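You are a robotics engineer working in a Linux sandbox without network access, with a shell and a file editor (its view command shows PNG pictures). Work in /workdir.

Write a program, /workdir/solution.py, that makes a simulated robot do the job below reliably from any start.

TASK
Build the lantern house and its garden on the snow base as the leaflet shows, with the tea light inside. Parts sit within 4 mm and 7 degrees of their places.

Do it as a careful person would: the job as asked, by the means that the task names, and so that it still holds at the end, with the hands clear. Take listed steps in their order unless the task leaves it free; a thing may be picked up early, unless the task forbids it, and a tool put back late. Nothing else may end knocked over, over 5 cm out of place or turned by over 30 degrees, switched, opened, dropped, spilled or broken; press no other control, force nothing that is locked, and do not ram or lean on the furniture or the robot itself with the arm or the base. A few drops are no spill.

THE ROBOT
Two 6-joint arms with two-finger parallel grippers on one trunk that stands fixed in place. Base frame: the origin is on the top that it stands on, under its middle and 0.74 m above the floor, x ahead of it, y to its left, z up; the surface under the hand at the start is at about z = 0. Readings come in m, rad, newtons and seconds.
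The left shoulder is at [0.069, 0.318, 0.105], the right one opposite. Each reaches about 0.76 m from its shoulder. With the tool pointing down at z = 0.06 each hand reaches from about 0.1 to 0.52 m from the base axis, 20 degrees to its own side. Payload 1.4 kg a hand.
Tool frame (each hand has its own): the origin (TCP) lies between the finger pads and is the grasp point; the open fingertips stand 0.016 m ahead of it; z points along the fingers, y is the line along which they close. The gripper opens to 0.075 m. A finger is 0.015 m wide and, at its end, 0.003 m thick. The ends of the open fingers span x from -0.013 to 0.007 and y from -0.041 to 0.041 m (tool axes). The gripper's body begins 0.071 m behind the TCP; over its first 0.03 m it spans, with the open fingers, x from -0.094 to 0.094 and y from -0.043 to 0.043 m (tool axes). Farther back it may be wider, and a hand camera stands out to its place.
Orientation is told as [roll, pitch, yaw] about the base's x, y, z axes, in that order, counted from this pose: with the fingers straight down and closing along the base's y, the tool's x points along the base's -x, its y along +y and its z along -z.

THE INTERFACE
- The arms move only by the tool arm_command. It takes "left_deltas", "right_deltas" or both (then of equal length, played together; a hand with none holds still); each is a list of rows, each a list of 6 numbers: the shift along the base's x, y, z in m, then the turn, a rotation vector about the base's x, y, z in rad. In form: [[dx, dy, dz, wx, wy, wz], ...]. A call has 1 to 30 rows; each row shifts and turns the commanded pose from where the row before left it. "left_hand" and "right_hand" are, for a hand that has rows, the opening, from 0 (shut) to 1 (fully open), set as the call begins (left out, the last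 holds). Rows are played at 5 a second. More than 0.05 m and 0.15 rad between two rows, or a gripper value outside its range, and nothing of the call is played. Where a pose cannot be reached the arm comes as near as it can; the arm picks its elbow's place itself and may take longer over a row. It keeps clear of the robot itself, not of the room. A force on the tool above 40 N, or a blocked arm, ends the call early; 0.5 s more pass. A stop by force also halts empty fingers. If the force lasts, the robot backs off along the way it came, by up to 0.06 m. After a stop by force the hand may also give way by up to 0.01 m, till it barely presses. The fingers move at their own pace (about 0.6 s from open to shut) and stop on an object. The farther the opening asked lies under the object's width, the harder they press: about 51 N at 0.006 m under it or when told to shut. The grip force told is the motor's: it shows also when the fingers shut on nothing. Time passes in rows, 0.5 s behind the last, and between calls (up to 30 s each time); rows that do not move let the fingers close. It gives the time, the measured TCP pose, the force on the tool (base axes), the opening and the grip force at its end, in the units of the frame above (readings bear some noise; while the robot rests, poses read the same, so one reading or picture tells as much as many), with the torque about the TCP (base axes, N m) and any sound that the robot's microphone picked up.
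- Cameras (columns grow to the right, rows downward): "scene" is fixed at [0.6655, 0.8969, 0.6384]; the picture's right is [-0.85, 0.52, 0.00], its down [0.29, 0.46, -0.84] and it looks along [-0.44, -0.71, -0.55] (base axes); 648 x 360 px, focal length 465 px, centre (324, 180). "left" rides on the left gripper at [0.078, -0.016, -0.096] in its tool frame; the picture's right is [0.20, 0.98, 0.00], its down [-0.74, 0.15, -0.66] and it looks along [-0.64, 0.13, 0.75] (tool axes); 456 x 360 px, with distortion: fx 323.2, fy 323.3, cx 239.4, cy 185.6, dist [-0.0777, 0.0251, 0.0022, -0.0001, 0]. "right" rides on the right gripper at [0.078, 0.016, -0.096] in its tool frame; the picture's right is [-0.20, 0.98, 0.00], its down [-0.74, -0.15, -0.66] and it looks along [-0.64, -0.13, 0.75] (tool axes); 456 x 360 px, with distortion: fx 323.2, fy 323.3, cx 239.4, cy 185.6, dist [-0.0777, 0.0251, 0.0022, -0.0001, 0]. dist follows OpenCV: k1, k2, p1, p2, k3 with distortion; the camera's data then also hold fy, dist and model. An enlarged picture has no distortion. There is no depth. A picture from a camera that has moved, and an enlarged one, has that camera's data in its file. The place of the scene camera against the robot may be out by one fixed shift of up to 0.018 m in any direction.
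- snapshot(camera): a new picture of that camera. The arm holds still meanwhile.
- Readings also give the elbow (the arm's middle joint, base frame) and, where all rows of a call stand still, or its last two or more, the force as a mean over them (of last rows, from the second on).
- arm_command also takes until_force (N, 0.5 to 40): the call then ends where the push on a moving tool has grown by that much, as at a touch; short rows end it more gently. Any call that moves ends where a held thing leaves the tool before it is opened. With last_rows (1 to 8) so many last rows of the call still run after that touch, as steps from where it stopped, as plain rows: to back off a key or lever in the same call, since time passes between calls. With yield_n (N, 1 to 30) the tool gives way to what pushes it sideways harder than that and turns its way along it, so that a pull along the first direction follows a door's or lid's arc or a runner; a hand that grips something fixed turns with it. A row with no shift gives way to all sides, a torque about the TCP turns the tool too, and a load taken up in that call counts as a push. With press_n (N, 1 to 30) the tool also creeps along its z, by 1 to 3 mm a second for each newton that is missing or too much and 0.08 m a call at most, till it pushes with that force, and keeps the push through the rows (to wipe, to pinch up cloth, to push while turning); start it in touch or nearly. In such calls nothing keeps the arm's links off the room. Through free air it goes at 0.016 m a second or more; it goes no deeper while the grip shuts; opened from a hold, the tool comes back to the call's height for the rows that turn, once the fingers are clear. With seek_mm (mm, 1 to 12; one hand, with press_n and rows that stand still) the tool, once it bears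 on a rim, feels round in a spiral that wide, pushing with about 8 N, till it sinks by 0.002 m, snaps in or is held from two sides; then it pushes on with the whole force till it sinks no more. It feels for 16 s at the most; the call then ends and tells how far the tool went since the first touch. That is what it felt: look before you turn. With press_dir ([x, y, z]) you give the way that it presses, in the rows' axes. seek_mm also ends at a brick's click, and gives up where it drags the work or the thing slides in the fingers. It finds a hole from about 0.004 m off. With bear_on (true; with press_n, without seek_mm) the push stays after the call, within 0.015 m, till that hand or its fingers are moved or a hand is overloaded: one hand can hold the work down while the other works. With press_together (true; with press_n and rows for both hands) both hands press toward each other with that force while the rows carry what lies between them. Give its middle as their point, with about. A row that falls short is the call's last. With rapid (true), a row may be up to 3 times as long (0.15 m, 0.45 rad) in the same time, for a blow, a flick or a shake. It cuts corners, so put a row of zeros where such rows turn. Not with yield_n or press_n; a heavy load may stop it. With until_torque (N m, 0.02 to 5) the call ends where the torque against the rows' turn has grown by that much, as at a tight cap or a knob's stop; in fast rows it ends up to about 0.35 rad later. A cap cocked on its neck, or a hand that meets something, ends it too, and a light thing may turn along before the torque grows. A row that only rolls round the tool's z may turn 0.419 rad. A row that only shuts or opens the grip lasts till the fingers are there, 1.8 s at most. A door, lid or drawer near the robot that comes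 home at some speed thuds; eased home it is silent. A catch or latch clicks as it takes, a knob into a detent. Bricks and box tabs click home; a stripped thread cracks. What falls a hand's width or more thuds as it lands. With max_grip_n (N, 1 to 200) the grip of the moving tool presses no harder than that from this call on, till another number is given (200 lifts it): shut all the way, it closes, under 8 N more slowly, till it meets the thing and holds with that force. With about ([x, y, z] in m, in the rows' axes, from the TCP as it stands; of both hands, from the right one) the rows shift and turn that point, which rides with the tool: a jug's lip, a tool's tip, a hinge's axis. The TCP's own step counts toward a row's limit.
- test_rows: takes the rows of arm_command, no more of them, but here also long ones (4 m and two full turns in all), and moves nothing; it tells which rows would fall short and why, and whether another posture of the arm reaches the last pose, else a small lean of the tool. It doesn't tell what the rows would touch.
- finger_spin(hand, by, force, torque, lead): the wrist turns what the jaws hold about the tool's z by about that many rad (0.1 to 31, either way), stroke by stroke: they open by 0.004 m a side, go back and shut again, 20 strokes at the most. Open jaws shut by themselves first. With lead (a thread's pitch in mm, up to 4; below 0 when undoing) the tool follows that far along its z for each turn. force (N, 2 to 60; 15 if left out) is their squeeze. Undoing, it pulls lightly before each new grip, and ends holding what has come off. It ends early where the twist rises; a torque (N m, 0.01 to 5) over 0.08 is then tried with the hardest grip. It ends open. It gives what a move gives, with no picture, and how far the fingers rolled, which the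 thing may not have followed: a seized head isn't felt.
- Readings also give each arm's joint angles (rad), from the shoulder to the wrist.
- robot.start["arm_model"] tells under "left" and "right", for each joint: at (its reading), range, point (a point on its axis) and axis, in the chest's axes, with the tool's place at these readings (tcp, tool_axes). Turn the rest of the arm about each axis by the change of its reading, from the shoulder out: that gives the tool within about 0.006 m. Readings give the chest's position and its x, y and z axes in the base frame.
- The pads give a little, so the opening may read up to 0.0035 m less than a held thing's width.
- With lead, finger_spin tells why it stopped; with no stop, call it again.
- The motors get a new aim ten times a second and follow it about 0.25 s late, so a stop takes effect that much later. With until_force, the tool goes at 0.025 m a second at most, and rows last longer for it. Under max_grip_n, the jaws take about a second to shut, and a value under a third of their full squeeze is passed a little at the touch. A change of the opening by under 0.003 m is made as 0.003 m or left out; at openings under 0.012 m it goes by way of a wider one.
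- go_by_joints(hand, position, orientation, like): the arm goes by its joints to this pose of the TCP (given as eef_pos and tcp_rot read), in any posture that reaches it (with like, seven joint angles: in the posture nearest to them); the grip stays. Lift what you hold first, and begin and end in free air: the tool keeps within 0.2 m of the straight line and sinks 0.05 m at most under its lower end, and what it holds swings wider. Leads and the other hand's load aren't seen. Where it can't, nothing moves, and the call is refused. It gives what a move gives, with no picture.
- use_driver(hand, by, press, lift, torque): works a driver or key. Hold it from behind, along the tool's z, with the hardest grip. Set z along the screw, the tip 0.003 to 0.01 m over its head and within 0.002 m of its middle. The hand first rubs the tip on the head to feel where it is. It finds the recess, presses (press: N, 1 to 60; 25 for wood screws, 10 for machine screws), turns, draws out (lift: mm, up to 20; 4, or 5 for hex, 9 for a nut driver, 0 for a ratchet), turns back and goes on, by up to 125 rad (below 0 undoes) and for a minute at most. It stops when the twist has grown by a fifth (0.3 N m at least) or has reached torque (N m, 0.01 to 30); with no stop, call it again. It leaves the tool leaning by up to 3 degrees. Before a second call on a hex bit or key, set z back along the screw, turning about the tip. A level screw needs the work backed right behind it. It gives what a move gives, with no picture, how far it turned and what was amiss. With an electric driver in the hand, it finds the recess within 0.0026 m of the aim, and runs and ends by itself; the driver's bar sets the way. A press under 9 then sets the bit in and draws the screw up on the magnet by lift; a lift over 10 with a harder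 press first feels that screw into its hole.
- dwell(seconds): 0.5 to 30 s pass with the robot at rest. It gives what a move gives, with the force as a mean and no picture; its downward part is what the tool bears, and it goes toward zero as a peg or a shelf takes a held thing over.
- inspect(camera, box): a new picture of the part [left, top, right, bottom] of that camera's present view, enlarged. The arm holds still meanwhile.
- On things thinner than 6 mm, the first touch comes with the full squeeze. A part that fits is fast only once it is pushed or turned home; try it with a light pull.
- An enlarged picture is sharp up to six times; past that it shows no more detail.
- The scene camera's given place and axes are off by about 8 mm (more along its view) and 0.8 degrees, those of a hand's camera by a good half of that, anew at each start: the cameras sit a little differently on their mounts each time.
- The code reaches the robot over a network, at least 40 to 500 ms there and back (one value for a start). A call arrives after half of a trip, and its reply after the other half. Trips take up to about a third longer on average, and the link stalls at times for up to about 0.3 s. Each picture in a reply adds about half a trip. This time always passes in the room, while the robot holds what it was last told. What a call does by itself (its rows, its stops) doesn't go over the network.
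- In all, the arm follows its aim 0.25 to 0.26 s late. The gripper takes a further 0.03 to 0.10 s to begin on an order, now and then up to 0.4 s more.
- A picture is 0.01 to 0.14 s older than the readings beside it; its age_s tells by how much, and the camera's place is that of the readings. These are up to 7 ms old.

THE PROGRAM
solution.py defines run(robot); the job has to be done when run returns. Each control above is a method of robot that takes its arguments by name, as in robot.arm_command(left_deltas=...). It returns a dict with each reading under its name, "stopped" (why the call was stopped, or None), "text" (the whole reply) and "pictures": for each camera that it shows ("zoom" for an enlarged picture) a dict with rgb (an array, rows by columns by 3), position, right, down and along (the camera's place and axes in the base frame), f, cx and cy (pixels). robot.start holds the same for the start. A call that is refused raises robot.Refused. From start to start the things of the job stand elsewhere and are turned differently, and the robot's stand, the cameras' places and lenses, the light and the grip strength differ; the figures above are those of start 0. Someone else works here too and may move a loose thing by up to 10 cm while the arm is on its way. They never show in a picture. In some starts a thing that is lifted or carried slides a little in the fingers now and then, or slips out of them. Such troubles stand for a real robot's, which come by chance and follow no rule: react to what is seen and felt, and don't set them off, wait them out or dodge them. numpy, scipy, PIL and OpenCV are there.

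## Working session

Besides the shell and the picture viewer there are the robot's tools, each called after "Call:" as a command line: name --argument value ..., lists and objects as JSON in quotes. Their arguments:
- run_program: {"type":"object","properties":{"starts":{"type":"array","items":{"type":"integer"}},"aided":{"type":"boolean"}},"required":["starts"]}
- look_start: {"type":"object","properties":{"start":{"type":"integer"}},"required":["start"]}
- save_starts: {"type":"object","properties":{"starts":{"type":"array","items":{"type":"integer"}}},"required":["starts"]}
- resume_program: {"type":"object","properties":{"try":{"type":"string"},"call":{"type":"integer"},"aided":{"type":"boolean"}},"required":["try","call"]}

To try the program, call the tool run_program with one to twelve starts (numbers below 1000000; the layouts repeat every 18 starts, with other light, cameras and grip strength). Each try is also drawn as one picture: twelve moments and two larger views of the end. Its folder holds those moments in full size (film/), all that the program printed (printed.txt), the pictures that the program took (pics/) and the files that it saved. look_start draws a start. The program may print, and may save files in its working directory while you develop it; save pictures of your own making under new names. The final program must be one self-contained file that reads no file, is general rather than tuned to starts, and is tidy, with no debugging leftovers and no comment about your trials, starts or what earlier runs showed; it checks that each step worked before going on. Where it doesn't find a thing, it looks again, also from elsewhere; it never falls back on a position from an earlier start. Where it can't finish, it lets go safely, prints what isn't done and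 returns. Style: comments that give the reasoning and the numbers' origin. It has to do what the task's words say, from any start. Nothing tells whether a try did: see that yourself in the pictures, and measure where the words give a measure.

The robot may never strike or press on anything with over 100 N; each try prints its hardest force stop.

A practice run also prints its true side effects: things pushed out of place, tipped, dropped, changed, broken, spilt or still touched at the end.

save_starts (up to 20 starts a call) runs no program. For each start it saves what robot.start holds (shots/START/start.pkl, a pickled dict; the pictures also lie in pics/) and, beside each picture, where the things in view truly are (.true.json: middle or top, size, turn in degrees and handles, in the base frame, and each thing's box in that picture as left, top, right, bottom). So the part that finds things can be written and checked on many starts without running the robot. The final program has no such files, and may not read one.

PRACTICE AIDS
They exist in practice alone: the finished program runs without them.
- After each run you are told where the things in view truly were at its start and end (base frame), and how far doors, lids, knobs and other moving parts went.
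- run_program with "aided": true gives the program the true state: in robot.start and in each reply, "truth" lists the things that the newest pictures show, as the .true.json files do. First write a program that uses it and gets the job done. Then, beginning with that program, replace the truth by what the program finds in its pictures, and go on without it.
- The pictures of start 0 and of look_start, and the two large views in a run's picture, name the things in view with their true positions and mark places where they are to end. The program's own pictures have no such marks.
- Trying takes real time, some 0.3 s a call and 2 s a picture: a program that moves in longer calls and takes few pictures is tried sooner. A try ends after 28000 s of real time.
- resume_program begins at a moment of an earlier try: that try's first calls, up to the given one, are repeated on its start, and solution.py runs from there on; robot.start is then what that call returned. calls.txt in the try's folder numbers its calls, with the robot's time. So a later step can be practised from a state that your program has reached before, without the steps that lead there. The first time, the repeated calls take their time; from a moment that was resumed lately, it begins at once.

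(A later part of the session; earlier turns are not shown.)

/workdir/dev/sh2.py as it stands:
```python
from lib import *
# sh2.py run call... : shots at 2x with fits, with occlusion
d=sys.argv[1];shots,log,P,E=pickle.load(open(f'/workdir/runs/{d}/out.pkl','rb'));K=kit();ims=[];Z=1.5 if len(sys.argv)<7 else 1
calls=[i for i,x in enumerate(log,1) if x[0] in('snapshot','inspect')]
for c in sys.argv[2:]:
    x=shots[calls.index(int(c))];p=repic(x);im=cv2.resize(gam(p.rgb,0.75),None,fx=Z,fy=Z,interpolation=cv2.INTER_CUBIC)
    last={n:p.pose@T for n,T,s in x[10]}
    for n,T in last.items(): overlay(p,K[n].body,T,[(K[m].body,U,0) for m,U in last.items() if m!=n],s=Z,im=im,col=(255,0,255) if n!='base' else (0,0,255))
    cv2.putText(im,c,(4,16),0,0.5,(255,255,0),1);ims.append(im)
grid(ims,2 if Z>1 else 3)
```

```bash
cd /workdir; cat src/h_scene.py
```

```text
# ---------------------------------------------------------------- finding the things

# Joint angles after the first. Surveying, the camera looks down from 0.49 m and the hand stays within 0.21 m of the foot.
SURVEYING = [-0.70, 1.62, 1.44, 1.05, 1.85]
PARKED = [-0.25, 0.75, 0.35, 1.57, 0.0]
SWEEP_END, SWEEP_STEP = 40 * DEG, 35 * DEG
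# Big and plain things come first, so that they are not mistaken for the small ones.
SEARCH_ORDER = ("base", "rack", "garden block", "roof", "red gable", "left wall", "right wall", "white gable", "tall tree",
                "small tree", "tea light", "snowman", "chimney", "star", "fence", "hat")

# Doubts: how far something usually is, and at worst, from where it is thought (mm along, then degrees about, x, y and z).
# They are the misses that the arms' fitted errors leave, and the play of the parts.
UNITS = np.repeat([MM, DEG], 3)
FLAT = [3, 3, 1.5, 0.3, 0.3, 0.7], [10, 10, 2, 0.4, 0.4, 4]                      # a board that lies on the table
OTHER_ARM = [4, 4, 3, 0.5, 0.5, 0.7], [10, 10, 6, 1, 1, 2]                       # the same, seen by the other arm
STILL = [1.5, 1.5, 1, 0.2, 0.2, 0.5], FLAT[1]                                    # the same, seen again from the same place
LOOSE = [3, 3, 1.5, 0.7, 0.7, 3], [6, 6, 2, 4, 4, 10]                            # a part that is to be taken
JUST_SEEN = [1.5, 1.5, 1, 0.5, 0.5, 1], LOOSE[1]
SEATED = [1.5, 1.5, 1, 0.7, 0.7, 0.7], [3, 3, 4, 4, 4, 4]                        # a part against the base
SIDELONG = [3, 3, 3, 2, 2, 1], [6, 6, 6, 8, 8, 4]                                # a part that one camera has seen
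OFFERED = [5, 5, 5, 1.5, 1.5, 1.5], [12, 12, 12, 4, 4, 4]                        # a part in the other hand
SLID = [4, 1, 4, 2, 7, 2], [9, 1, 9, 2, 25, 2]                                   # a part in the fingers, in the tool's axes
HELD = [1.5, 0.4, 1.5, 0.8, 0.8, 0.5], *SLID
DABBED = [1.5, 0.4, 1.5, 0.8, 3, 0.5], *SLID                                     # a round part swivels when it is pushed
SLIDING = [1, 0, 1, 0, 1, 0]                                                     # the ways in which it can move there


class Scene:
    """What is known of the table, and the looks that find it out."""

    def __init__(self, robot):
        self.arms = [Arm(robot, hand) for hand in HANDS]
        self.things = kit()
        self.base, self.leaflet = self.things["base"], self.things["leaflet"]
        self.shots, self.sightings = [], []
        self.parking = {arm: np.r_[max(arm.q[0], 0), PARKED] for arm in self.arms}
        for arm in self.arms:
            self.sightings += Shot(arm, robot.start["pictures"][arm.hand]).sight_fingers()

    def other(self, arm):
        return self.arms[arm is self.arms[0]]

    def bodies(self, but=()):
        return [(t.body, t.pose, 0) for t in self.things.values() if t.placed and t not in but]

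    def borne(self, thing):
        """What the thing bears, and where each is in its frame."""
        direct = {t: t.on_host for t in self.things.values() if t.host is thing}
        return {**direct, **{top: T @ on for t, T in direct.items() for top, on in self.borne(t).items()}}

    def whole(self, thing, parts):
        """The shape of the thing with these of the parts that it bears."""
        pieces = [piece for t, T in self.borne(thing).items() if t in parts for piece in t.body.pieces_at(T)]
        return Body(*thing.body.pieces, *pieces) if pieces else thing.body

    def obstacles(self, arm, but=(), alone=False):
        """Everything that this arm must keep clear of; `alone`, once the other is parked.

        The room's wall is right behind the leaflet."""
        other = self.other(arm)
        fixed = [(MAST, np.eye(4), 0), (FOOT, foot_pose(other.hand), 0), *UNSEEN,
                 *other.as_obstacles(0.015, self.parking[other] if alone else None)]
        if self.leaflet.found:
            fixed.append((WALL, self.leaflet.pose @ spot(0, 290, 0), 0))
        return [(body, T, margin + arm.doubt) for body, T, margin in fixed + self.bodies([arm.load, *but])]

    def travel(self, arm, goal, but=(), rest=1):
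        rows = route(arm, arm.q, goal, self.obstacles(arm, but), arm.gap, arm.cargo())
        if rows is None:
            raise Trouble(f"the {arm.hand} arm finds no free way")
        arm.play(rows, rest)

    def park(self, arm):
        if np.abs(arm.q - self.parking[arm]).max() > 0.15:
            self.travel(arm, self.parking[arm], rest=0)

    def look(self, arm, *window):
        shot = arm.look(*window)
        fixed = [(MAST, np.eye(4))] + [(FOOT, foot_pose(hand)) for hand in HANDS]
        lumps = [apply(T, lump) for body, T in fixed for lump in body.lumps]
        shot.robot_lumps = lumps + arm.lumps() + self.other(arm).lumps()
        if self.base.found:
            top = apply(self.base.pose, self.base.body.top)
            shot.balance(top[~hidden(place_of(shot.pose), top, self.bodies([self.base]))])
        self.shots.append(shot)
        return shot

    def go_to_any(self, arm, postures):
        """Go to the first of these postures that the arm can get to, and tell whether there was one."""
        for q in postures[:3]:
            rows = route(arm, arm.q, q, self.obstacles(arm), arm.gap, arm.cargo())
            if rows is not None:
                arm.play(rows, rest=2)
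                return True

    def look_from(self, arm, postures, *window):
        self.park(self.other(arm))
        return self.go_to_any(arm, postures) and self.look(arm, *window)

    def watch(self, arm, points, worth, tool, mount, screens):
        """Send an arm where it sees these points, each of its own worth, across the line of sight of the camera on this
        tool and best along that tool's closing line. Tells whether it got there."""
        q, shown, lines = viewpoints(arm, points, (0.25, 0.75), self.obstacles(arm) + self.other(arm).as_obstacles(0.035), screens)
        own = unit(place_of(tool @ mount) - points.mean(0))
        prices = norm(lines) - shown @ worth - np.abs(unit(lines) @ tool[:3, 1]) + 2 * (unit(lines) @ own) ** 2
        if not len(q): print("  nowatch", arm.hand)
        else: k = prices.argmin();print("  watch", len(q), shown[k, :30].mean().round(2), shown[k, 30:].mean().round(2), norm(lines[k]).round(2), (unit(lines[k]) @ tool[:3, :3]).round(2), (unit(lines[k]) @ own).round(2))
        return self.go_to_any(arm, q[np.argsort(prices)])

    def first_sweep(self):
        """Nothing is known yet, so each arm draws in over its foot and only turns from there towards the middle."""
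        for arm in self.arms:
            q = arm.q
            rise = inverse(arm.hand, stepped(arm.pose, np.r_[0.03 * EZ, turn(2, -SIDE[arm.hand] * q[0])[:3, :3] @ EY * -0.12]))[0]
            arm.play(paced(arm.hand, dense([q, rise, [q[0], -0.5, 1.6, 1.3, *q[4:]], [q[0], *SURVEYING]])))
        for arm in self.arms:
            start = arm.q[0]
            for swing in np.linspace(start, SWEEP_END, int(np.ceil((SWEEP_END - start) / SWEEP_STEP)) + 1):
                arm.play(paced(arm.hand, dense([arm.q, [swing, *SURVEYING]])), rest=2)
                self.look(arm)
            arm.play(paced(arm.hand, dense([arm.q, [self.parking[arm][0], *SURVEYING], self.parking[arm]])), rest=0)

    def within_reach(self, poses):
        places = place_of(poses) * LEVEL
        near = np.hypot(places[:, 0] - arm_foot("left")[0], np.maximum(np.abs(places[:, 1]) - arm_foot("left")[1], 0)) < 0.68
        return near & (clearance(places[:, None] + 0.1 * EZ, np.zeros(1), UNSEEN) > 0.02)

    def sight_base(self, shot):
        """Find the base in one picture, however the camera may point, and keep what that tells about the arm."""
        def possible(T):
            near = norm(place_of(T) - place_of(self.base.pose)) < 0.12 if self.base.found else self.within_reach(T)
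            return near & (np.abs(T[:, 2, 3]) < 0.06) & (tilt_of(T) < 0.15)

        poses = refine([shot], self.base, guesses([shot], self.base.body, self.base.rests, 3000), possible, 0.35, 3)[0]
        starts = [T @ guise for T in poses for guise in self.base.guises] + [self.base.pose] * self.base.found
        fits = [Fit(self.base.body, T, [shot], [0.03] * 3 + [0.1] * 3, shot.pose, (16, 10, 7, 6, 4, 3, 2)) for T in starts]
        fit = max(fits, key=Fit.merit, default=None)
        if fit and fit.support > 0.75 and fit.count > 170:
            self.sightings.append(Sighting(shot.arm, shot, fit, inverse(shot.arm.hand, shot.reading)[0]))
            self.base.pose = calibrate(self.arms, self.sightings, self.base.pose if self.base.found else fit.pose)
            for each in self.shots:
                each.locate()

    def sighted(self, arm):
        return [s.q for s in self.sightings if s.arm is arm and s.q is not None]

    def calibrate_arm(self, arm, wanted=4):
        """Look at the base from postures that differ as much as may be."""
        wanted += len(self.sighted(arm))
        for _ in range(8):
            points = apply(self.base.pose, self.base.body.top[::3])
            q, shown = views(arm, points, self.obstacles(arm), (0.22, 0.55))
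            novelty = cdist(q, np.reshape(self.sighted(arm) + [arm.q], (-1, 6))).min(1)
            shot = self.look_from(arm, q[np.argsort(-np.minimum(shown.mean(1), 0.7) * 6 - np.minimum(novelty, 2))])
            if shot:
                self.sight_base(shot)
            if len(self.sighted(arm)) >= wanted:
                arm.doubt = 0
                return

    def search(self, thing, shots, possible, rests=None, poses=None):
        """The likeliest pose of a thing, with what it bears, and how well the pictures bear it out.

        It rests on the table, unless other rests or whole poses are given to start from."""
        borne, loose = self.borne(thing), rests is not None or poses is not None
        for shot in shots:
            shot.known = shot.table.copy()
            shot.explain(shot.robot_lumps, (BLACK, SLATE, WHITE))
            for t in self.things.values():
                if t.found and t is not thing and t not in borne:
                    shot.explain([apply(t.pose, lump) for lump in t.body.lumps], None if t.printed else t.body.paints)
        sought = Thing(thing.name, self.whole(thing, borne), guises=2) if borne else thing
        if poses is None:
            poses = guesses(shots, sought.body, rests if loose else sought.rests, 3000 * (1 + 4 * loose))
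        poses = refine(shots, sought, poses, possible, loose, 3 + 2 * loose)[0]
        if len(sought.guises) == 2 > len(sought.turns):
            poses = (poses[:2, None] @ sought.guises).reshape(-1, 4, 4)
        best, doubt = (None, 0), [0.01] * 3 + [0.2] * 3 if loose else [0.02, 0.02, 0.002, 0.01, 0.01, 0.2]
        for T in poses:
            fit = Fit(sought.body, T, shots, doubt, reaches=(8, 6, 4, 3), obstacles=self.bodies([thing, *borne]))
            score = fit.support * agreement(shots, sought.body, fit.pose[None], 0.1 * sought.body.radius)[0]
            if score > best[1]:
                best = fit.pose, score
        return best

    def look_at(self, thing, T, arm=None, towards=None, side=np.zeros(3)):
        """A slanting picture of the thing if it has pose T, from near by or else enlarged.

        If it may be, it is taken by the given arm, not far from its posture `towards`, and from the thing's given side."""
        near = np.array([0.17, 0.27]) + 1.3 * thing.body.radius
        for arms, distances in (([arm] if arm else self.arms, near), (self.arms, (near[0], 0.7))):
            options = []
            for each in arms:
                screens = self.bodies([thing, *self.borne(thing), each.load])
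                q, shown, lines = viewpoints(each, apply(T, thing.body.dots), distances, self.obstacles(each, alone=True), screens)
                shown = shown.mean(1)
                way = norm((q - (towards if each is arm else each.q)) * JOINT_LEVER)
                prices = (way + 2 * np.abs(unit(lines)[:, 2] - 0.8) - 2 * shown - 2 * unit(lines) @ T[:3, :3] @ side
                          + norm(lines) + bool(each.load))
                options += [(price, each, posture) for price, posture in zip(prices[shown > 0.3], q[shown > 0.3])]
            for _, each, posture in sorted(options, key=lambda option: option[0])[:4]:
                shot = self.look_from(each, [posture], apply(T, thing.body.middle[None])[0], thing.body.radius + 0.08)
                if shot:
                    return shot

    def search_fallen(self, thing, shots, possible, tries):
        """The same for a part that may lie or lean anyhow. One try in three finds such a pose; the table is likelier."""
        def free(T):
            dots = apply(T, thing.body.dots)
            room = np.minimum(dots[..., 2].min(1), clearance(dots, np.zeros(dots.shape[1]), others))
            return possible(T) & (room > -7 * MM)

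        others = self.bodies([thing, *self.missing()])
        found = [self.search(thing, shots, free, tumbles(thing)) for _ in range(tries)]
        return max([self.search(thing, shots, possible)] + [(T, 0.9 * score) for T, score in found], key=lambda each: each[1])

    def find(self, thing):
        """Search the pictures, and make sure of the best guess from near by; from two sides, if it may have fallen."""
        def near(T):
            return norm(place_of(T) - place_of(guess)) < thing.body.radius * (1 + fallen) + 0.03

        fallen = bool(thing.grips and thing.placed)
        guess, score = self.search_fallen(thing, self.shots, self.within_reach, 3 * fallen)
        shot = score > 0.02 and self.look_at(thing, guess)
        if not shot:
            return False
        s0 = score
        T, score = self.search_fallen(thing, [shot], near, 4 * fallen)
        s1 = score
        if fallen and score > 0.1:
            second = self.look_at(thing, T, shot.arm, shot.q, unit(np.cross(EZ, place_of(shot.pose) - place_of(T))) @ T[:3, :3])
            T, score = self.search_fallen(thing, [shot, second] if second else [shot], near, 8)
        print("find", thing.name, round(s0, 2), round(s1, 2), round(score, 2), T is not None and (place_of(T).round(3), round(tilt_of(T) / DEG)))
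        if score > (0.2 if thing.name == "hat" else 0.12):   # any dark corner is a little like the hat
            line = place_of(shot.pose) - place_of(T)
            thing.put(None, pose(p=fallen * line * thing.sunk_by(T) / line[2]) @ T)
        return thing.found

    def give_up(self, thing):
        thing.lose()
        raise Trouble(f"the {thing.name} is not where it was")

    def missing(self):
        return [thing for thing in map(self.things.get, SEARCH_ORDER) if thing.root is thing and not thing.found]

    def take_stock(self):
        """Find all that is missing, in the pictures at hand and in as many more as it takes."""
        for thing in self.missing():
            shot = thing.placed and self.look_at(thing, thing.pose)
            if shot and self.track(thing, shot, FLAT, least=0.6):
                thing.lost = False
        for attempt in range(16):
            missing = self.missing()
            if not missing:
                return
            if not any([self.find(thing) for thing in missing]):
                points = self.table_points()
                if missing[0].placed:
                    points = points[norm((points - place_of(missing[0].pose))[:, :2]) < 0.15 + 0.05 * attempt]
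                self.look_around(points)
        raise Trouble(f"the {missing[0].name} is nowhere to be seen")

    def find_leaflet(self, shots):
        """It faces the base. Pale walls and floors look much like it, so one search alone may go astray."""
        def possible(T):
            x, y, _ = place_of(inv(T) @ self.base.pose).T
            return self.within_reach(T) & (np.abs(x) < -y)

        self.leaflet.pose = max((self.search(self.leaflet, shots, possible) for _ in range(4)), key=lambda found: found[1])[0]

    def survey(self):
        self.first_sweep()
        for shot in self.shots:
            self.sight_base(shot)
        if not self.base.found:
            raise Trouble("the base is nowhere to be seen")
        self.find_leaflet([shot for shot in self.shots if self.sighted(shot.arm)])
        for arm in self.arms:
            self.calibrate_arm(arm)
        self.find_leaflet(self.shots)
        if not self.leaflet.found:
            raise Trouble("the leaflet is nowhere to be seen")
        self.take_stock()

    def fit(self, thing, shot, doubts, frame=None, least=0.4, rider=None, hints=()):
        """Fit a thing near where it is thought to be, along with the plates in its slots and another rider, if given.

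        Gives False if it is not there, and None if too little of it is in view to say. It is off by about the first of the
        doubts unless a later one explains the picture well, and better; they hold about its foot unless a frame is given."""
        frame = pose(p=place_of(thing.pose)) if frame is None else frame
        roofed = self.things["roof"].host is thing           # the roof may make the walls lean
        riders = [t for t in self.borne(thing) if t.name in SLOTS and not roofed or t is rider]
        body, screens = self.whole(thing, riders), self.bodies([thing, *riders]) + self.other(shot.arm).as_obstacles(0)
        zoom = np.clip(shot.lens.focal[0] / norm(place_of(shot.pose) - place_of(frame)) / 1600, 1, shot.lens.focal[0] / 300)
        best, enough = None, max(30, 500 * thing.body.radius)
        for doubt, count, good, wider in zip(doubts * UNITS, (3, 9, 9), (0.7, 0.55, 0), (1, 1.7, 2.2)):
            starts = [thing.pose, *hints, *moved(thing.pose, doubt * RANDOM.normal(size=(count, 6)), frame)]
            fit = max((Fit(body, thing.pose, [shot], doubt, frame, (8, 6, 4, 3, 2), screens, T, wider * zoom) for T in starts), key=Fit.merit)
            if best is None or fit.merit() > 1.2 * best.merit() and fit.support > 0.6 and fit.count > enough:
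                best, wide = fit, best is not None
            if best.support > good or best.expected < enough:  # in a sliver, a wide look takes a shadow's edge for the thing's
                break
        fit = best
        d = step_between(np.eye(4), inv(frame) @ fit.pose @ inv(thing.pose) @ frame)
        print("   track", shot.arm.hand[0], thing.name, "WIDE" * wide, round(fit.support, 2), fit.count, (d[:3] / MM).round(1), (d[3:] / DEG).round(1))
        shot.fits = getattr(shot, "fits", []) + [(t.name, inv(shot.pose) @ fit.pose @ T, fit.support) for t, T in {thing: np.eye(4), **self.borne(thing)}.items() if t is thing or t in riders]
        if best.expected < enough:
            return best if best.support > 0.7 else None
        return best.support > least and best

    def track(self, thing, shot, *args, **options):
        """Move the thing to where the picture shows it."""
        fit = self.fit(thing, shot, *args, **options)
        if fit:
            thing.pose = fit.pose
        return fit

    def anchor(self, thing, shot, *args, **options):
        """Move the picture's camera till it shows the thing where that is thought to be."""
        fit = self.fit(thing, shot, *args, **options)
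        if fit:
            shot.pose = thing.pose @ inv(fit.pose) @ shot.pose
        return fit

    def table_points(self):
        """Places on the table, within reach, where a loose thing could stand. The leaflet's stand begins at its foot."""
        x, y = combinations(np.arange(-0.1, 0.72, 0.03), np.arange(-0.69, 0.7, 0.03))
        points = np.stack([x, y, 0.02 + 0 * x], 1)
        taken = [(WALL, self.leaflet.pose @ spot(0, y, 0), 0) for y in (290, 600)] + [(MAST, np.eye(4), 0)]
        taken += [(STAND, self.leaflet.pose, 0)] + [(FOOT, foot_pose(hand), 0) for hand in HANDS]
        return points[self.within_reach(pose(p=points)) & (clearance(points[:, None], np.zeros(1), taken) > 0.01)]

    def look_around(self, points):
        """Take the picture that shows most of those points that the pictures at hand show least.

        A point that proved to be hidden is wanted less too, as it may be hidden from everywhere."""
        wanted = np.ones(len(points))
        for shot in self.shots:
            eye = place_of(shot.pose)
            covered = hidden(eye, points + 0.01 * EZ, self.bodies() + [(MAST, np.eye(4), 0)])
            wanted *= 1 - shot.shows(shot.pixels(points)) * np.clip(1.8 - 2.4 * norm(points - eye), 0, 0.9) * (1 - 0.4 * covered)
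        options = []
        for arm in self.arms:
            q, shown = views(arm, points, self.obstacles(arm), (0.3, 0.45))
            gain = (shown @ wanted) * (1 if self.shots[-1].arm is arm else 0.8)
            if len(q) and not arm.doubt:
                options.append((gain.max(), arm, q[np.argsort(-gain)]))
        for _, arm, postures in sorted(options, key=lambda option: -option[0]):
            shot = self.look_from(arm, postures)
            if shot:
                return shot
```

```bash
cd /workdir/dev; OMP_NUM_THREADS=1 python sh2.py 052_start128 460 462 463 467; cat ../src/e_vision.py
```

```text
# ---------------------------------------------------------------- pictures

FAINT_EDGE = 0.03                                        # change of colour a pixel, against the colour, of a faint edge
SHADE = np.float32([1, -0.04, 0.07])
EDGE_BIAS = 0.4 * MM                                     # chamfers and shade move an outline by this much
EDGE_NOISE = 1.0                                         # pixels; generous, as neighbouring edge points err alike


def likeness(tones, paint, upward=0.0):
    """How well (0 to 1) each tone agrees with a paint, or with its own row of paints.

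    The less a face points upward, the darker it may be; shade is warm, as it is lit by the oak top.
    """
    paint = np.asarray(paint, np.float32)
    miss = tones - paint[..., :3]
    shade = np.clip(-miss[..., 0], 0, 1 - 0.7 * np.float32(upward))
    miss = (miss + shade[..., None] * SHADE) / paint[..., [3, 4, 4]]
    return np.exp(-dot(miss, miss) / 4)


def sample(image, pixels, outside=None):
    """The image's values at pixels (... x 2) that need not be whole."""
    flat = np.reshape(pixels, (-1, 2))
    grid = np.zeros((len(flat) // 512 + 1, 512, 2), np.float32)
    grid.reshape(-1, 2)[:len(flat)] = flat
    values = cv2.remap(image, grid, None, cv2.INTER_LINEAR, borderValue=outside or 0,
                       borderMode=cv2.BORDER_REPLICATE if outside is None else cv2.BORDER_CONSTANT)
    return values.reshape((-1,) + image.shape[2:])[:len(flat)].reshape(np.shape(pixels)[:-1] + image.shape[2:])


class Lens:
    def __init__(self, data):
        self.focal = np.array([data["f"], data.get("fy") or data["f"]])
        self.centre = np.array([data["cx"], data["cy"]])
        self.distortion = np.zeros(5) if data.get("dist") is None else np.array(data["dist"])
        self.size = np.array(np.shape(data["rgb"])[1::-1])

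    def bend(self, xy):
        k1, k2, p1, p2, _ = self.distortion
        x, y = xy[..., 0], xy[..., 1]
        r2 = x * x + y * y
        grow = 1 + k1 * r2 + k2 * r2 * r2
        return np.stack([x * grow + 2 * p1 * x * y + p2 * (r2 + 2 * x * x), y * grow + p1 * (r2 + 2 * y * y) + 2 * p2 * x * y], -1)

    def pixels(self, seen):
        """Pixels of points given in the camera's frame."""
        return self.bend(np.clip(seen[..., :2] / np.maximum(seen[..., 2:], MM), -3, 3)) * self.focal + self.centre

    def rays(self, pixels):
        xy = bent = (pixels - self.centre) / self.focal
        for _ in range(3):
            xy = xy + bent - self.bend(xy)
        return np.insert(xy, 2, 1, -1)

    def cover(self, lumps, grow):
        """A mask of the convex lumps with these corners (camera frame), grown by some pixels."""
        mask = np.zeros(self.size[::-1], np.uint8)
        for corners in lumps:
            corners = corners[corners[:, 2] > 0.01]
            if len(corners):
                cv2.fillConvexPoly(mask, cv2.convexHull(np.round(self.pixels(corners)).astype(np.int32)), 1)
        return cv2.dilate(mask, np.ones((2 * grow + 1,) * 2, np.uint8)).astype(np.float32)


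class Picture:
    """`pose` is the camera's; `blind` marks the pixels of the own gripper and `known` those that need no explaining."""

    def __init__(self, data, pose):
        self.lens, self.pose = Lens(data), pose
        self.rgb = np.asarray(data["rgb"], np.float32)
        self.blind = np.zeros(self.rgb.shape[:2], np.float32)
        self.scale_to(self.white())
        self.table = likeness(self.tones, OAK, 1)
        self.known = self.table.copy()

    def scale_to(self, white):
        logs = np.log(self.rgb / white + 0.06).astype(np.float32)
        self.tones = np.dstack([logs.mean(-1), logs[..., 0] - logs[..., 1], logs[..., 2] - logs[..., 1]])

    def balance(self, points):
        """Glare on the oak misleads; where these points of a white top are in view, the lighter ones tell white better."""
        pixels = self.pixels(points)
        pixels = pixels[self.shows(pixels)]
        tones = sample(self.tones, pixels)
        pixels = pixels[(norm(tones[:, 1:]) < 0.2) & (tones[:, 0] > -0.9)]
        if len(pixels) > 10:
            self.scale_to(np.percentile(sample(self.rgb, pixels), 80, 0))

    def white(self):
        """Exposure and colour cast change from picture to picture; the oak top, or else the lightest spot, tells them."""
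        colours = self.rgb[::3, ::3].reshape(-1, 3) + 1
        red, blue = np.log(colours[:, 0] / colours[:, 1]), np.log(colours[:, 2] / colours[:, 1])
        oak = (np.abs(red - blue - 0.55) < 0.2) & (np.abs(red - 0.17) < 0.12) & (colours[:, 1] > 40)
        return np.median(colours[oak], 0) / [0.63, 0.52, 0.39] if oak.mean() > 0.03 else np.percentile(colours, 97, 0)

    def pixels(self, points):
        return self.lens.pixels((points - place_of(self.pose)) @ self.pose[:3, :3])

    def on_level(self, pixels, height):
        """Where the rays through these pixels reach the given height."""
        ray = self.lens.rays(pixels) @ self.pose[:3, :3].T
        return place_of(self.pose) + ray * ((height - self.pose[2, 3]) / np.minimum(ray[..., 2], -0.05))[..., None]

    def shows(self, pixels):
        return sample(self.blind, pixels, outside=1) < 0.01

    def explain(self, lumps, paints=None):
        """Mark the pixels that these convex lumps cover as known, so that a search is not drawn to them.

        With paints, pixels of other colours stay unexplained: they belong to something in front."""
        at = np.nonzero(self.lens.cover([apply(inv(self.pose), lump) for lump in lumps], 2))
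        like = 1 if paints is None else 2 * np.max([likeness(self.tones[at], paint) for paint in paints], 0)
        self.known[at] = np.maximum(self.known[at], np.minimum(like, 1))

    def news(self, pixels, paints):
        """How much these pixels speak for something of these paints that is not yet known."""
        return likeness(sample(self.tones, pixels), paints) * (1 - sample(self.known, pixels, outside=1))


# ---------------------------------------------------------------- fitting a body's edges into pictures

def outward(rows, eye):
    """The direction across each edge, square to the line of sight, that leads out of the body."""
    point, direction, _, _, out = rows.transpose(1, 0, 2)
    across = unit(np.cross(direction, point - eye))
    return across * np.where(dot(across, out) < 0, -1, 1)[:, None]


class Outline:
    """The edges of a body that a picture should show, and where along each one's normal the picture has an edge."""

    def __init__(self, picture, body, T, obstacles, reach, marks=True):
        eye = place_of(inv(T) @ picture.pose)
        point, _, face_a, face_b, _ = body.edges.transpose(1, 0, 2)
        front_a, front_b = (dot(eye - point, face) > 0 for face in (face_a, face_b))
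        crease = front_a & front_b & (dot(face_a, face_b) < 0.5)
        k = np.nonzero(((front_a != front_b) | crease) & (face_b.any(1) | marks))[0]
        k = k[picture.shows(picture.pixels(apply(T, point[k])))]
        lifted = apply(T, point[k] + 0.7 * MM * unit(face_a[k] + face_b[k]))
        k = k[~hidden(place_of(picture.pose), lifted, [(body, T, 0), *obstacles])]
        rows = carried(T, body.edges[k])
        out = outward(rows, place_of(picture.pose))
        a_within = np.where(crease[k], dot(rows[:, 2] - rows[:, 3], out) < 0, front_a[k])
        self.picture, self.points, self.paints, self.creases = picture, point[k], body.edge_paint[k], crease[k]
        self.upward = np.where(a_within[:, None], rows[:, 2:4, 2], rows[:, 3:1:-1, 2])
        self.pixels, self.normals = picture.pixels(rows[:, 0]), unit((out @ picture.pose[:3, :3])[:, :2])
        self.targets, self.plain = self.find(reach)

    def find(self, reach):
        """The likeliest edge within `reach` pixels of each point, and how plain it is (0 to 1)."""
        steps = np.arange(-2 * reach - 6, 2 * reach + 7) / 2
        pixels = self.pixels[:, None] + steps[:, None] * self.normals[:, None]
        sideways = self.normals[:, None, ::-1] * [1, -1]
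        colours = sum(sample(self.picture.rgb, pixels + s * sideways) for s in (-1, 0, 1)) / 3
        smooth = colours[:, :-2] + 2 * colours[:, 1:-1] + colours[:, 2:]
        slope = norm(smooth[:, 2:] - smooth[:, :-2])[:, 3:-3] / 4
        middle, before, after = slope[:, 1:-1], slope[:, :-2], slope[:, 2:]
        contrast = middle / (norm(colours[:, :-12] + colours[:, 12:]) / 2 + 30)
        tones, seen = sample(self.picture.tones, pixels), self.picture.shows(pixels)
        inner, outer = (likeness(tones, self.paints[:, None], self.upward[:, n, None]) for n in (0, 1))
        inner, outer = np.maximum(inner[:, :-12], inner[:, 2:-10]), outer[:, 12:]
        plain = contrast ** 2 / (contrast ** 2 + FAINT_EDGE ** 2) * (0.1 + 0.9 * inner)
        plain *= (middle >= before) & (middle > after) & seen[:, 2:-10] & seen[:, 10:-2]
        beyond = np.where(self.creases[:, None], 0.2 + outer, 1 - 0.6 * outer)
        best = (plain * beyond * contrast ** 0.3 * np.exp(-(steps[6:-6] / reach) ** 2)).argmax(1)
        at = np.arange(len(best)), best
        peak = np.clip((after - before)[at] / np.maximum(2 * middle - before - after, 1e-6)[at] / 4, -0.25, 0.25)
        return self.pixels + (steps[6:-6][best] + peak)[:, None] * self.normals, plain[at]

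    def linearise(self, T, frame):
        """How each edge's miss (pixels) changes with a small step of the pose T in `frame`, and the miss itself."""
        points = apply(T, self.points)
        seen = apply(inv(self.picture.pose), points)
        pull = np.c_[self.normals, -dot(self.normals, seen[:, :2]) / seen[:, 2]] * self.picture.lens.focal[0] / seen[:, 2:]
        pull = pull @ (inv(self.picture.pose) @ frame)[:3, :3]
        return np.c_[pull, np.cross(apply(inv(frame), points), pull)], dot(self.targets - self.picture.pixels(points), self.normals)


class Fit:
    """A pose fitted to edges: of the `expected` edge points, a number (`count`) or share (`support`) were met."""

    def __init__(self, body, T, pictures, doubt, frame=None, reaches=(6, 4, 3, 2, 2), obstacles=(), start=None, zoom=1):
        """T is the pose expected, to within `doubt`: three shifts and three turns about the axes of `frame`.

        Edges are sought within ever fewer pixels, `zoom` times as many at first. Marks lie too close together for that."""
        prior = np.diag(np.asarray(doubt, float) ** -2)
        self.frame = frame = pose(p=apply(T, body.middle[None])[0]) if frame is None else frame
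        self.pose = T if start is None else start
        for reach, factor in zip(reaches, np.geomspace(zoom, 1, len(reaches))):
            marks, reach = reach <= 6 or not body.solids, round(reach * factor)
            self.outlines = [Outline(picture, body, self.pose, obstacles, reach, marks) for picture in pictures]
            plain = np.concatenate([o.plain for o in self.outlines])
            for scale in reach * np.array([0.6, 0.35, 0.25, 0.25]):
                A, miss = (np.concatenate(x) for x in zip(*(o.linearise(self.pose, frame) for o in self.outlines)))
                weight = plain / (1 + (miss / scale) ** 2) ** 2 / EDGE_NOISE ** 2
                self.information = (A.T * weight) @ A
                step = np.linalg.solve(self.information + prior, (A.T * weight) @ miss - prior @ step_in(frame, T, self.pose))
                self.pose = moved(self.pose, step, frame)
        slack = np.maximum(1, EDGE_BIAS * norm(A[:, :3]))
        met = ((plain > 0.3) & (np.abs(miss) < slack))[~np.concatenate([o.creases for o in self.outlines])]
        self.expected, self.count, self.support = len(met), met.sum(), met.sum() / (len(met) + 5)
        self.spread = np.linalg.inv(self.information + prior)

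    def merit(self):
        return self.count * self.support


# ---------------------------------------------------------------- searching pictures for a body

def agreement(pictures, body, poses, depth):
    """For each pose, how far the pictures show the body's paints up to `depth` inside its outline and not outside."""
    total, weight = np.zeros(len(poses)), np.zeros(len(poses))
    point, _, face_a, face_b, _ = body.sketch.transpose(1, 0, 2)
    depths = depth * (0.618 * np.arange(len(point)) % 1)
    for picture in pictures:
        seen = inv(picture.pose) @ poses
        middle = apply(seen, body.middle[None])[:, 0]
        bound = picture.lens.size / 2 + picture.lens.focal * body.radius / np.maximum(middle[:, 2:], 0.05) / 2
        near = np.nonzero((np.abs(picture.lens.pixels(middle) - picture.lens.size / 2) < bound).all(1))[0]
        eye = place_of(inv(seen[near]))
        front_a, front_b = (eye @ face.T > dot(point, face) for face in (face_a, face_b))
        k, j = np.nonzero(front_a != front_b)
        out = outward(body.sketch[j], eye[k]) * (depths[j] + 1.5 * norm(point[j] - eye[k]) / picture.lens.focal[0])[:, None]
        R, p = seen[near, :3, :3][k], seen[near, :3, 3][k]
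        inner, outer = (picture.lens.pixels(np.einsum("nij,nj->ni", R, point[j] + s * out) + p) for s in (-1, 1))
        share = picture.shows(inner) / np.bincount(k)[k]
        value = picture.news(inner, body.sketch_paint[j]) * (1 - 0.95 * picture.news(outer, body.sketch_paint[j]))
        total[near] += np.bincount(k, share * value, len(near))
        weight[near] += np.bincount(k, share, len(near))
    return total / (weight + 0.5)


def guesses(pictures, body, rests, count):
    """Resting poses that lay a random point of the body's skin on a random pixel of that paint."""
    poses = []
    paints, which = np.unique(body.skin_paint, axis=0, return_inverse=True)
    for n, paint in enumerate(paints):
        pixels = [np.stack(combinations(*(np.arange(1, size, 2) for size in p.lens.size)), 1) for p in pictures]
        odds = [p.news(at, paint) ** 3 * p.shows(at) for p, at in zip(pictures, pixels)]
        for picture, at, chance in zip(pictures, pixels, odds):
            share = int(count / len(paints) * np.sqrt(chance.sum()) / (sum(np.sqrt(x.sum()) for x in odds) + 1))
            if share:
                T = turn(2, RANDOM.uniform(0, 2 * np.pi, share)) @ RANDOM.choice(rests, share)
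                point = apply(T, RANDOM.choice(body.skin[which == n, :1], share))[:, 0]
                ground = picture.on_level(RANDOM.choice(at, share, p=chance / chance.sum()), point[:, 2])
                poses.append(pose(p=(ground - point) * LEVEL) @ T)
    return np.vstack(poses + [np.zeros((0, 4, 4))])


def tumbles(thing, count=3000):
    """Ways in which a fallen thing may lie or lean, with its lowest point on the table or on a board."""
    T = pose(Rotation.random(count, RANDOM).as_matrix())
    T[::3] = RANDOM.choice(thing.rests, len(T[::3]))
    return shift(z=RANDOM.choice([0, BLOCK_TOP, BASE_TOP], count) * MM - apply(T, thing.body.dots)[..., 2].min(1)) @ T


def refine(pictures, thing, poses, possible, loose=0.0, keep=4):
    """The best few distinct poses, with their agreement, after shaking the guesses about less and less.

    They stay on their level unless `loose` lets them rise and tilt, at 1 as freely as they shift and turn.
    """
    body = thing.body
    marks = body.middle + body.radius * np.eye(3)
    for size, count in ((0.3, 48), (0.2, 32), (0.13, 20), (0.08, 12), (0.05, 8), (0.03, 6), (0.015, keep)):
        poses = poses[possible(poses)]
        batches = np.array_split(poses, len(poses) // 1000 + 1)
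        value = np.concatenate([agreement(pictures, body, batch, max(size, 0.1) * body.radius) for batch in batches])
        order = np.argsort(-value)[:1000]
        places, best = apply(poses, marks), []
        while len(order) and len(best) < count:
            best.append(order[0])
            twins = apply(poses[order[0]] @ thing.guises, marks)
            order = order[norm(places[order, None] - twins).max(2).min(1) > 0.5 * body.radius]
        poses, value = poses[best], value[best]
        if count == keep or not len(poses):
            return poses, value
        poses = np.repeat(poses, 900 // count, 0)
        shake = RANDOM.normal(size=(len(poses), 6)) * size * RANDOM.uniform(0.1, 1, (len(poses), 1))
        shake[::900 // count] = 0
        shake *= [body.radius, body.radius, loose * body.radius, loose, loose, 1]
        poses = stepped(poses @ pose(p=body.middle), shake) @ pose(p=-body.middle)
```

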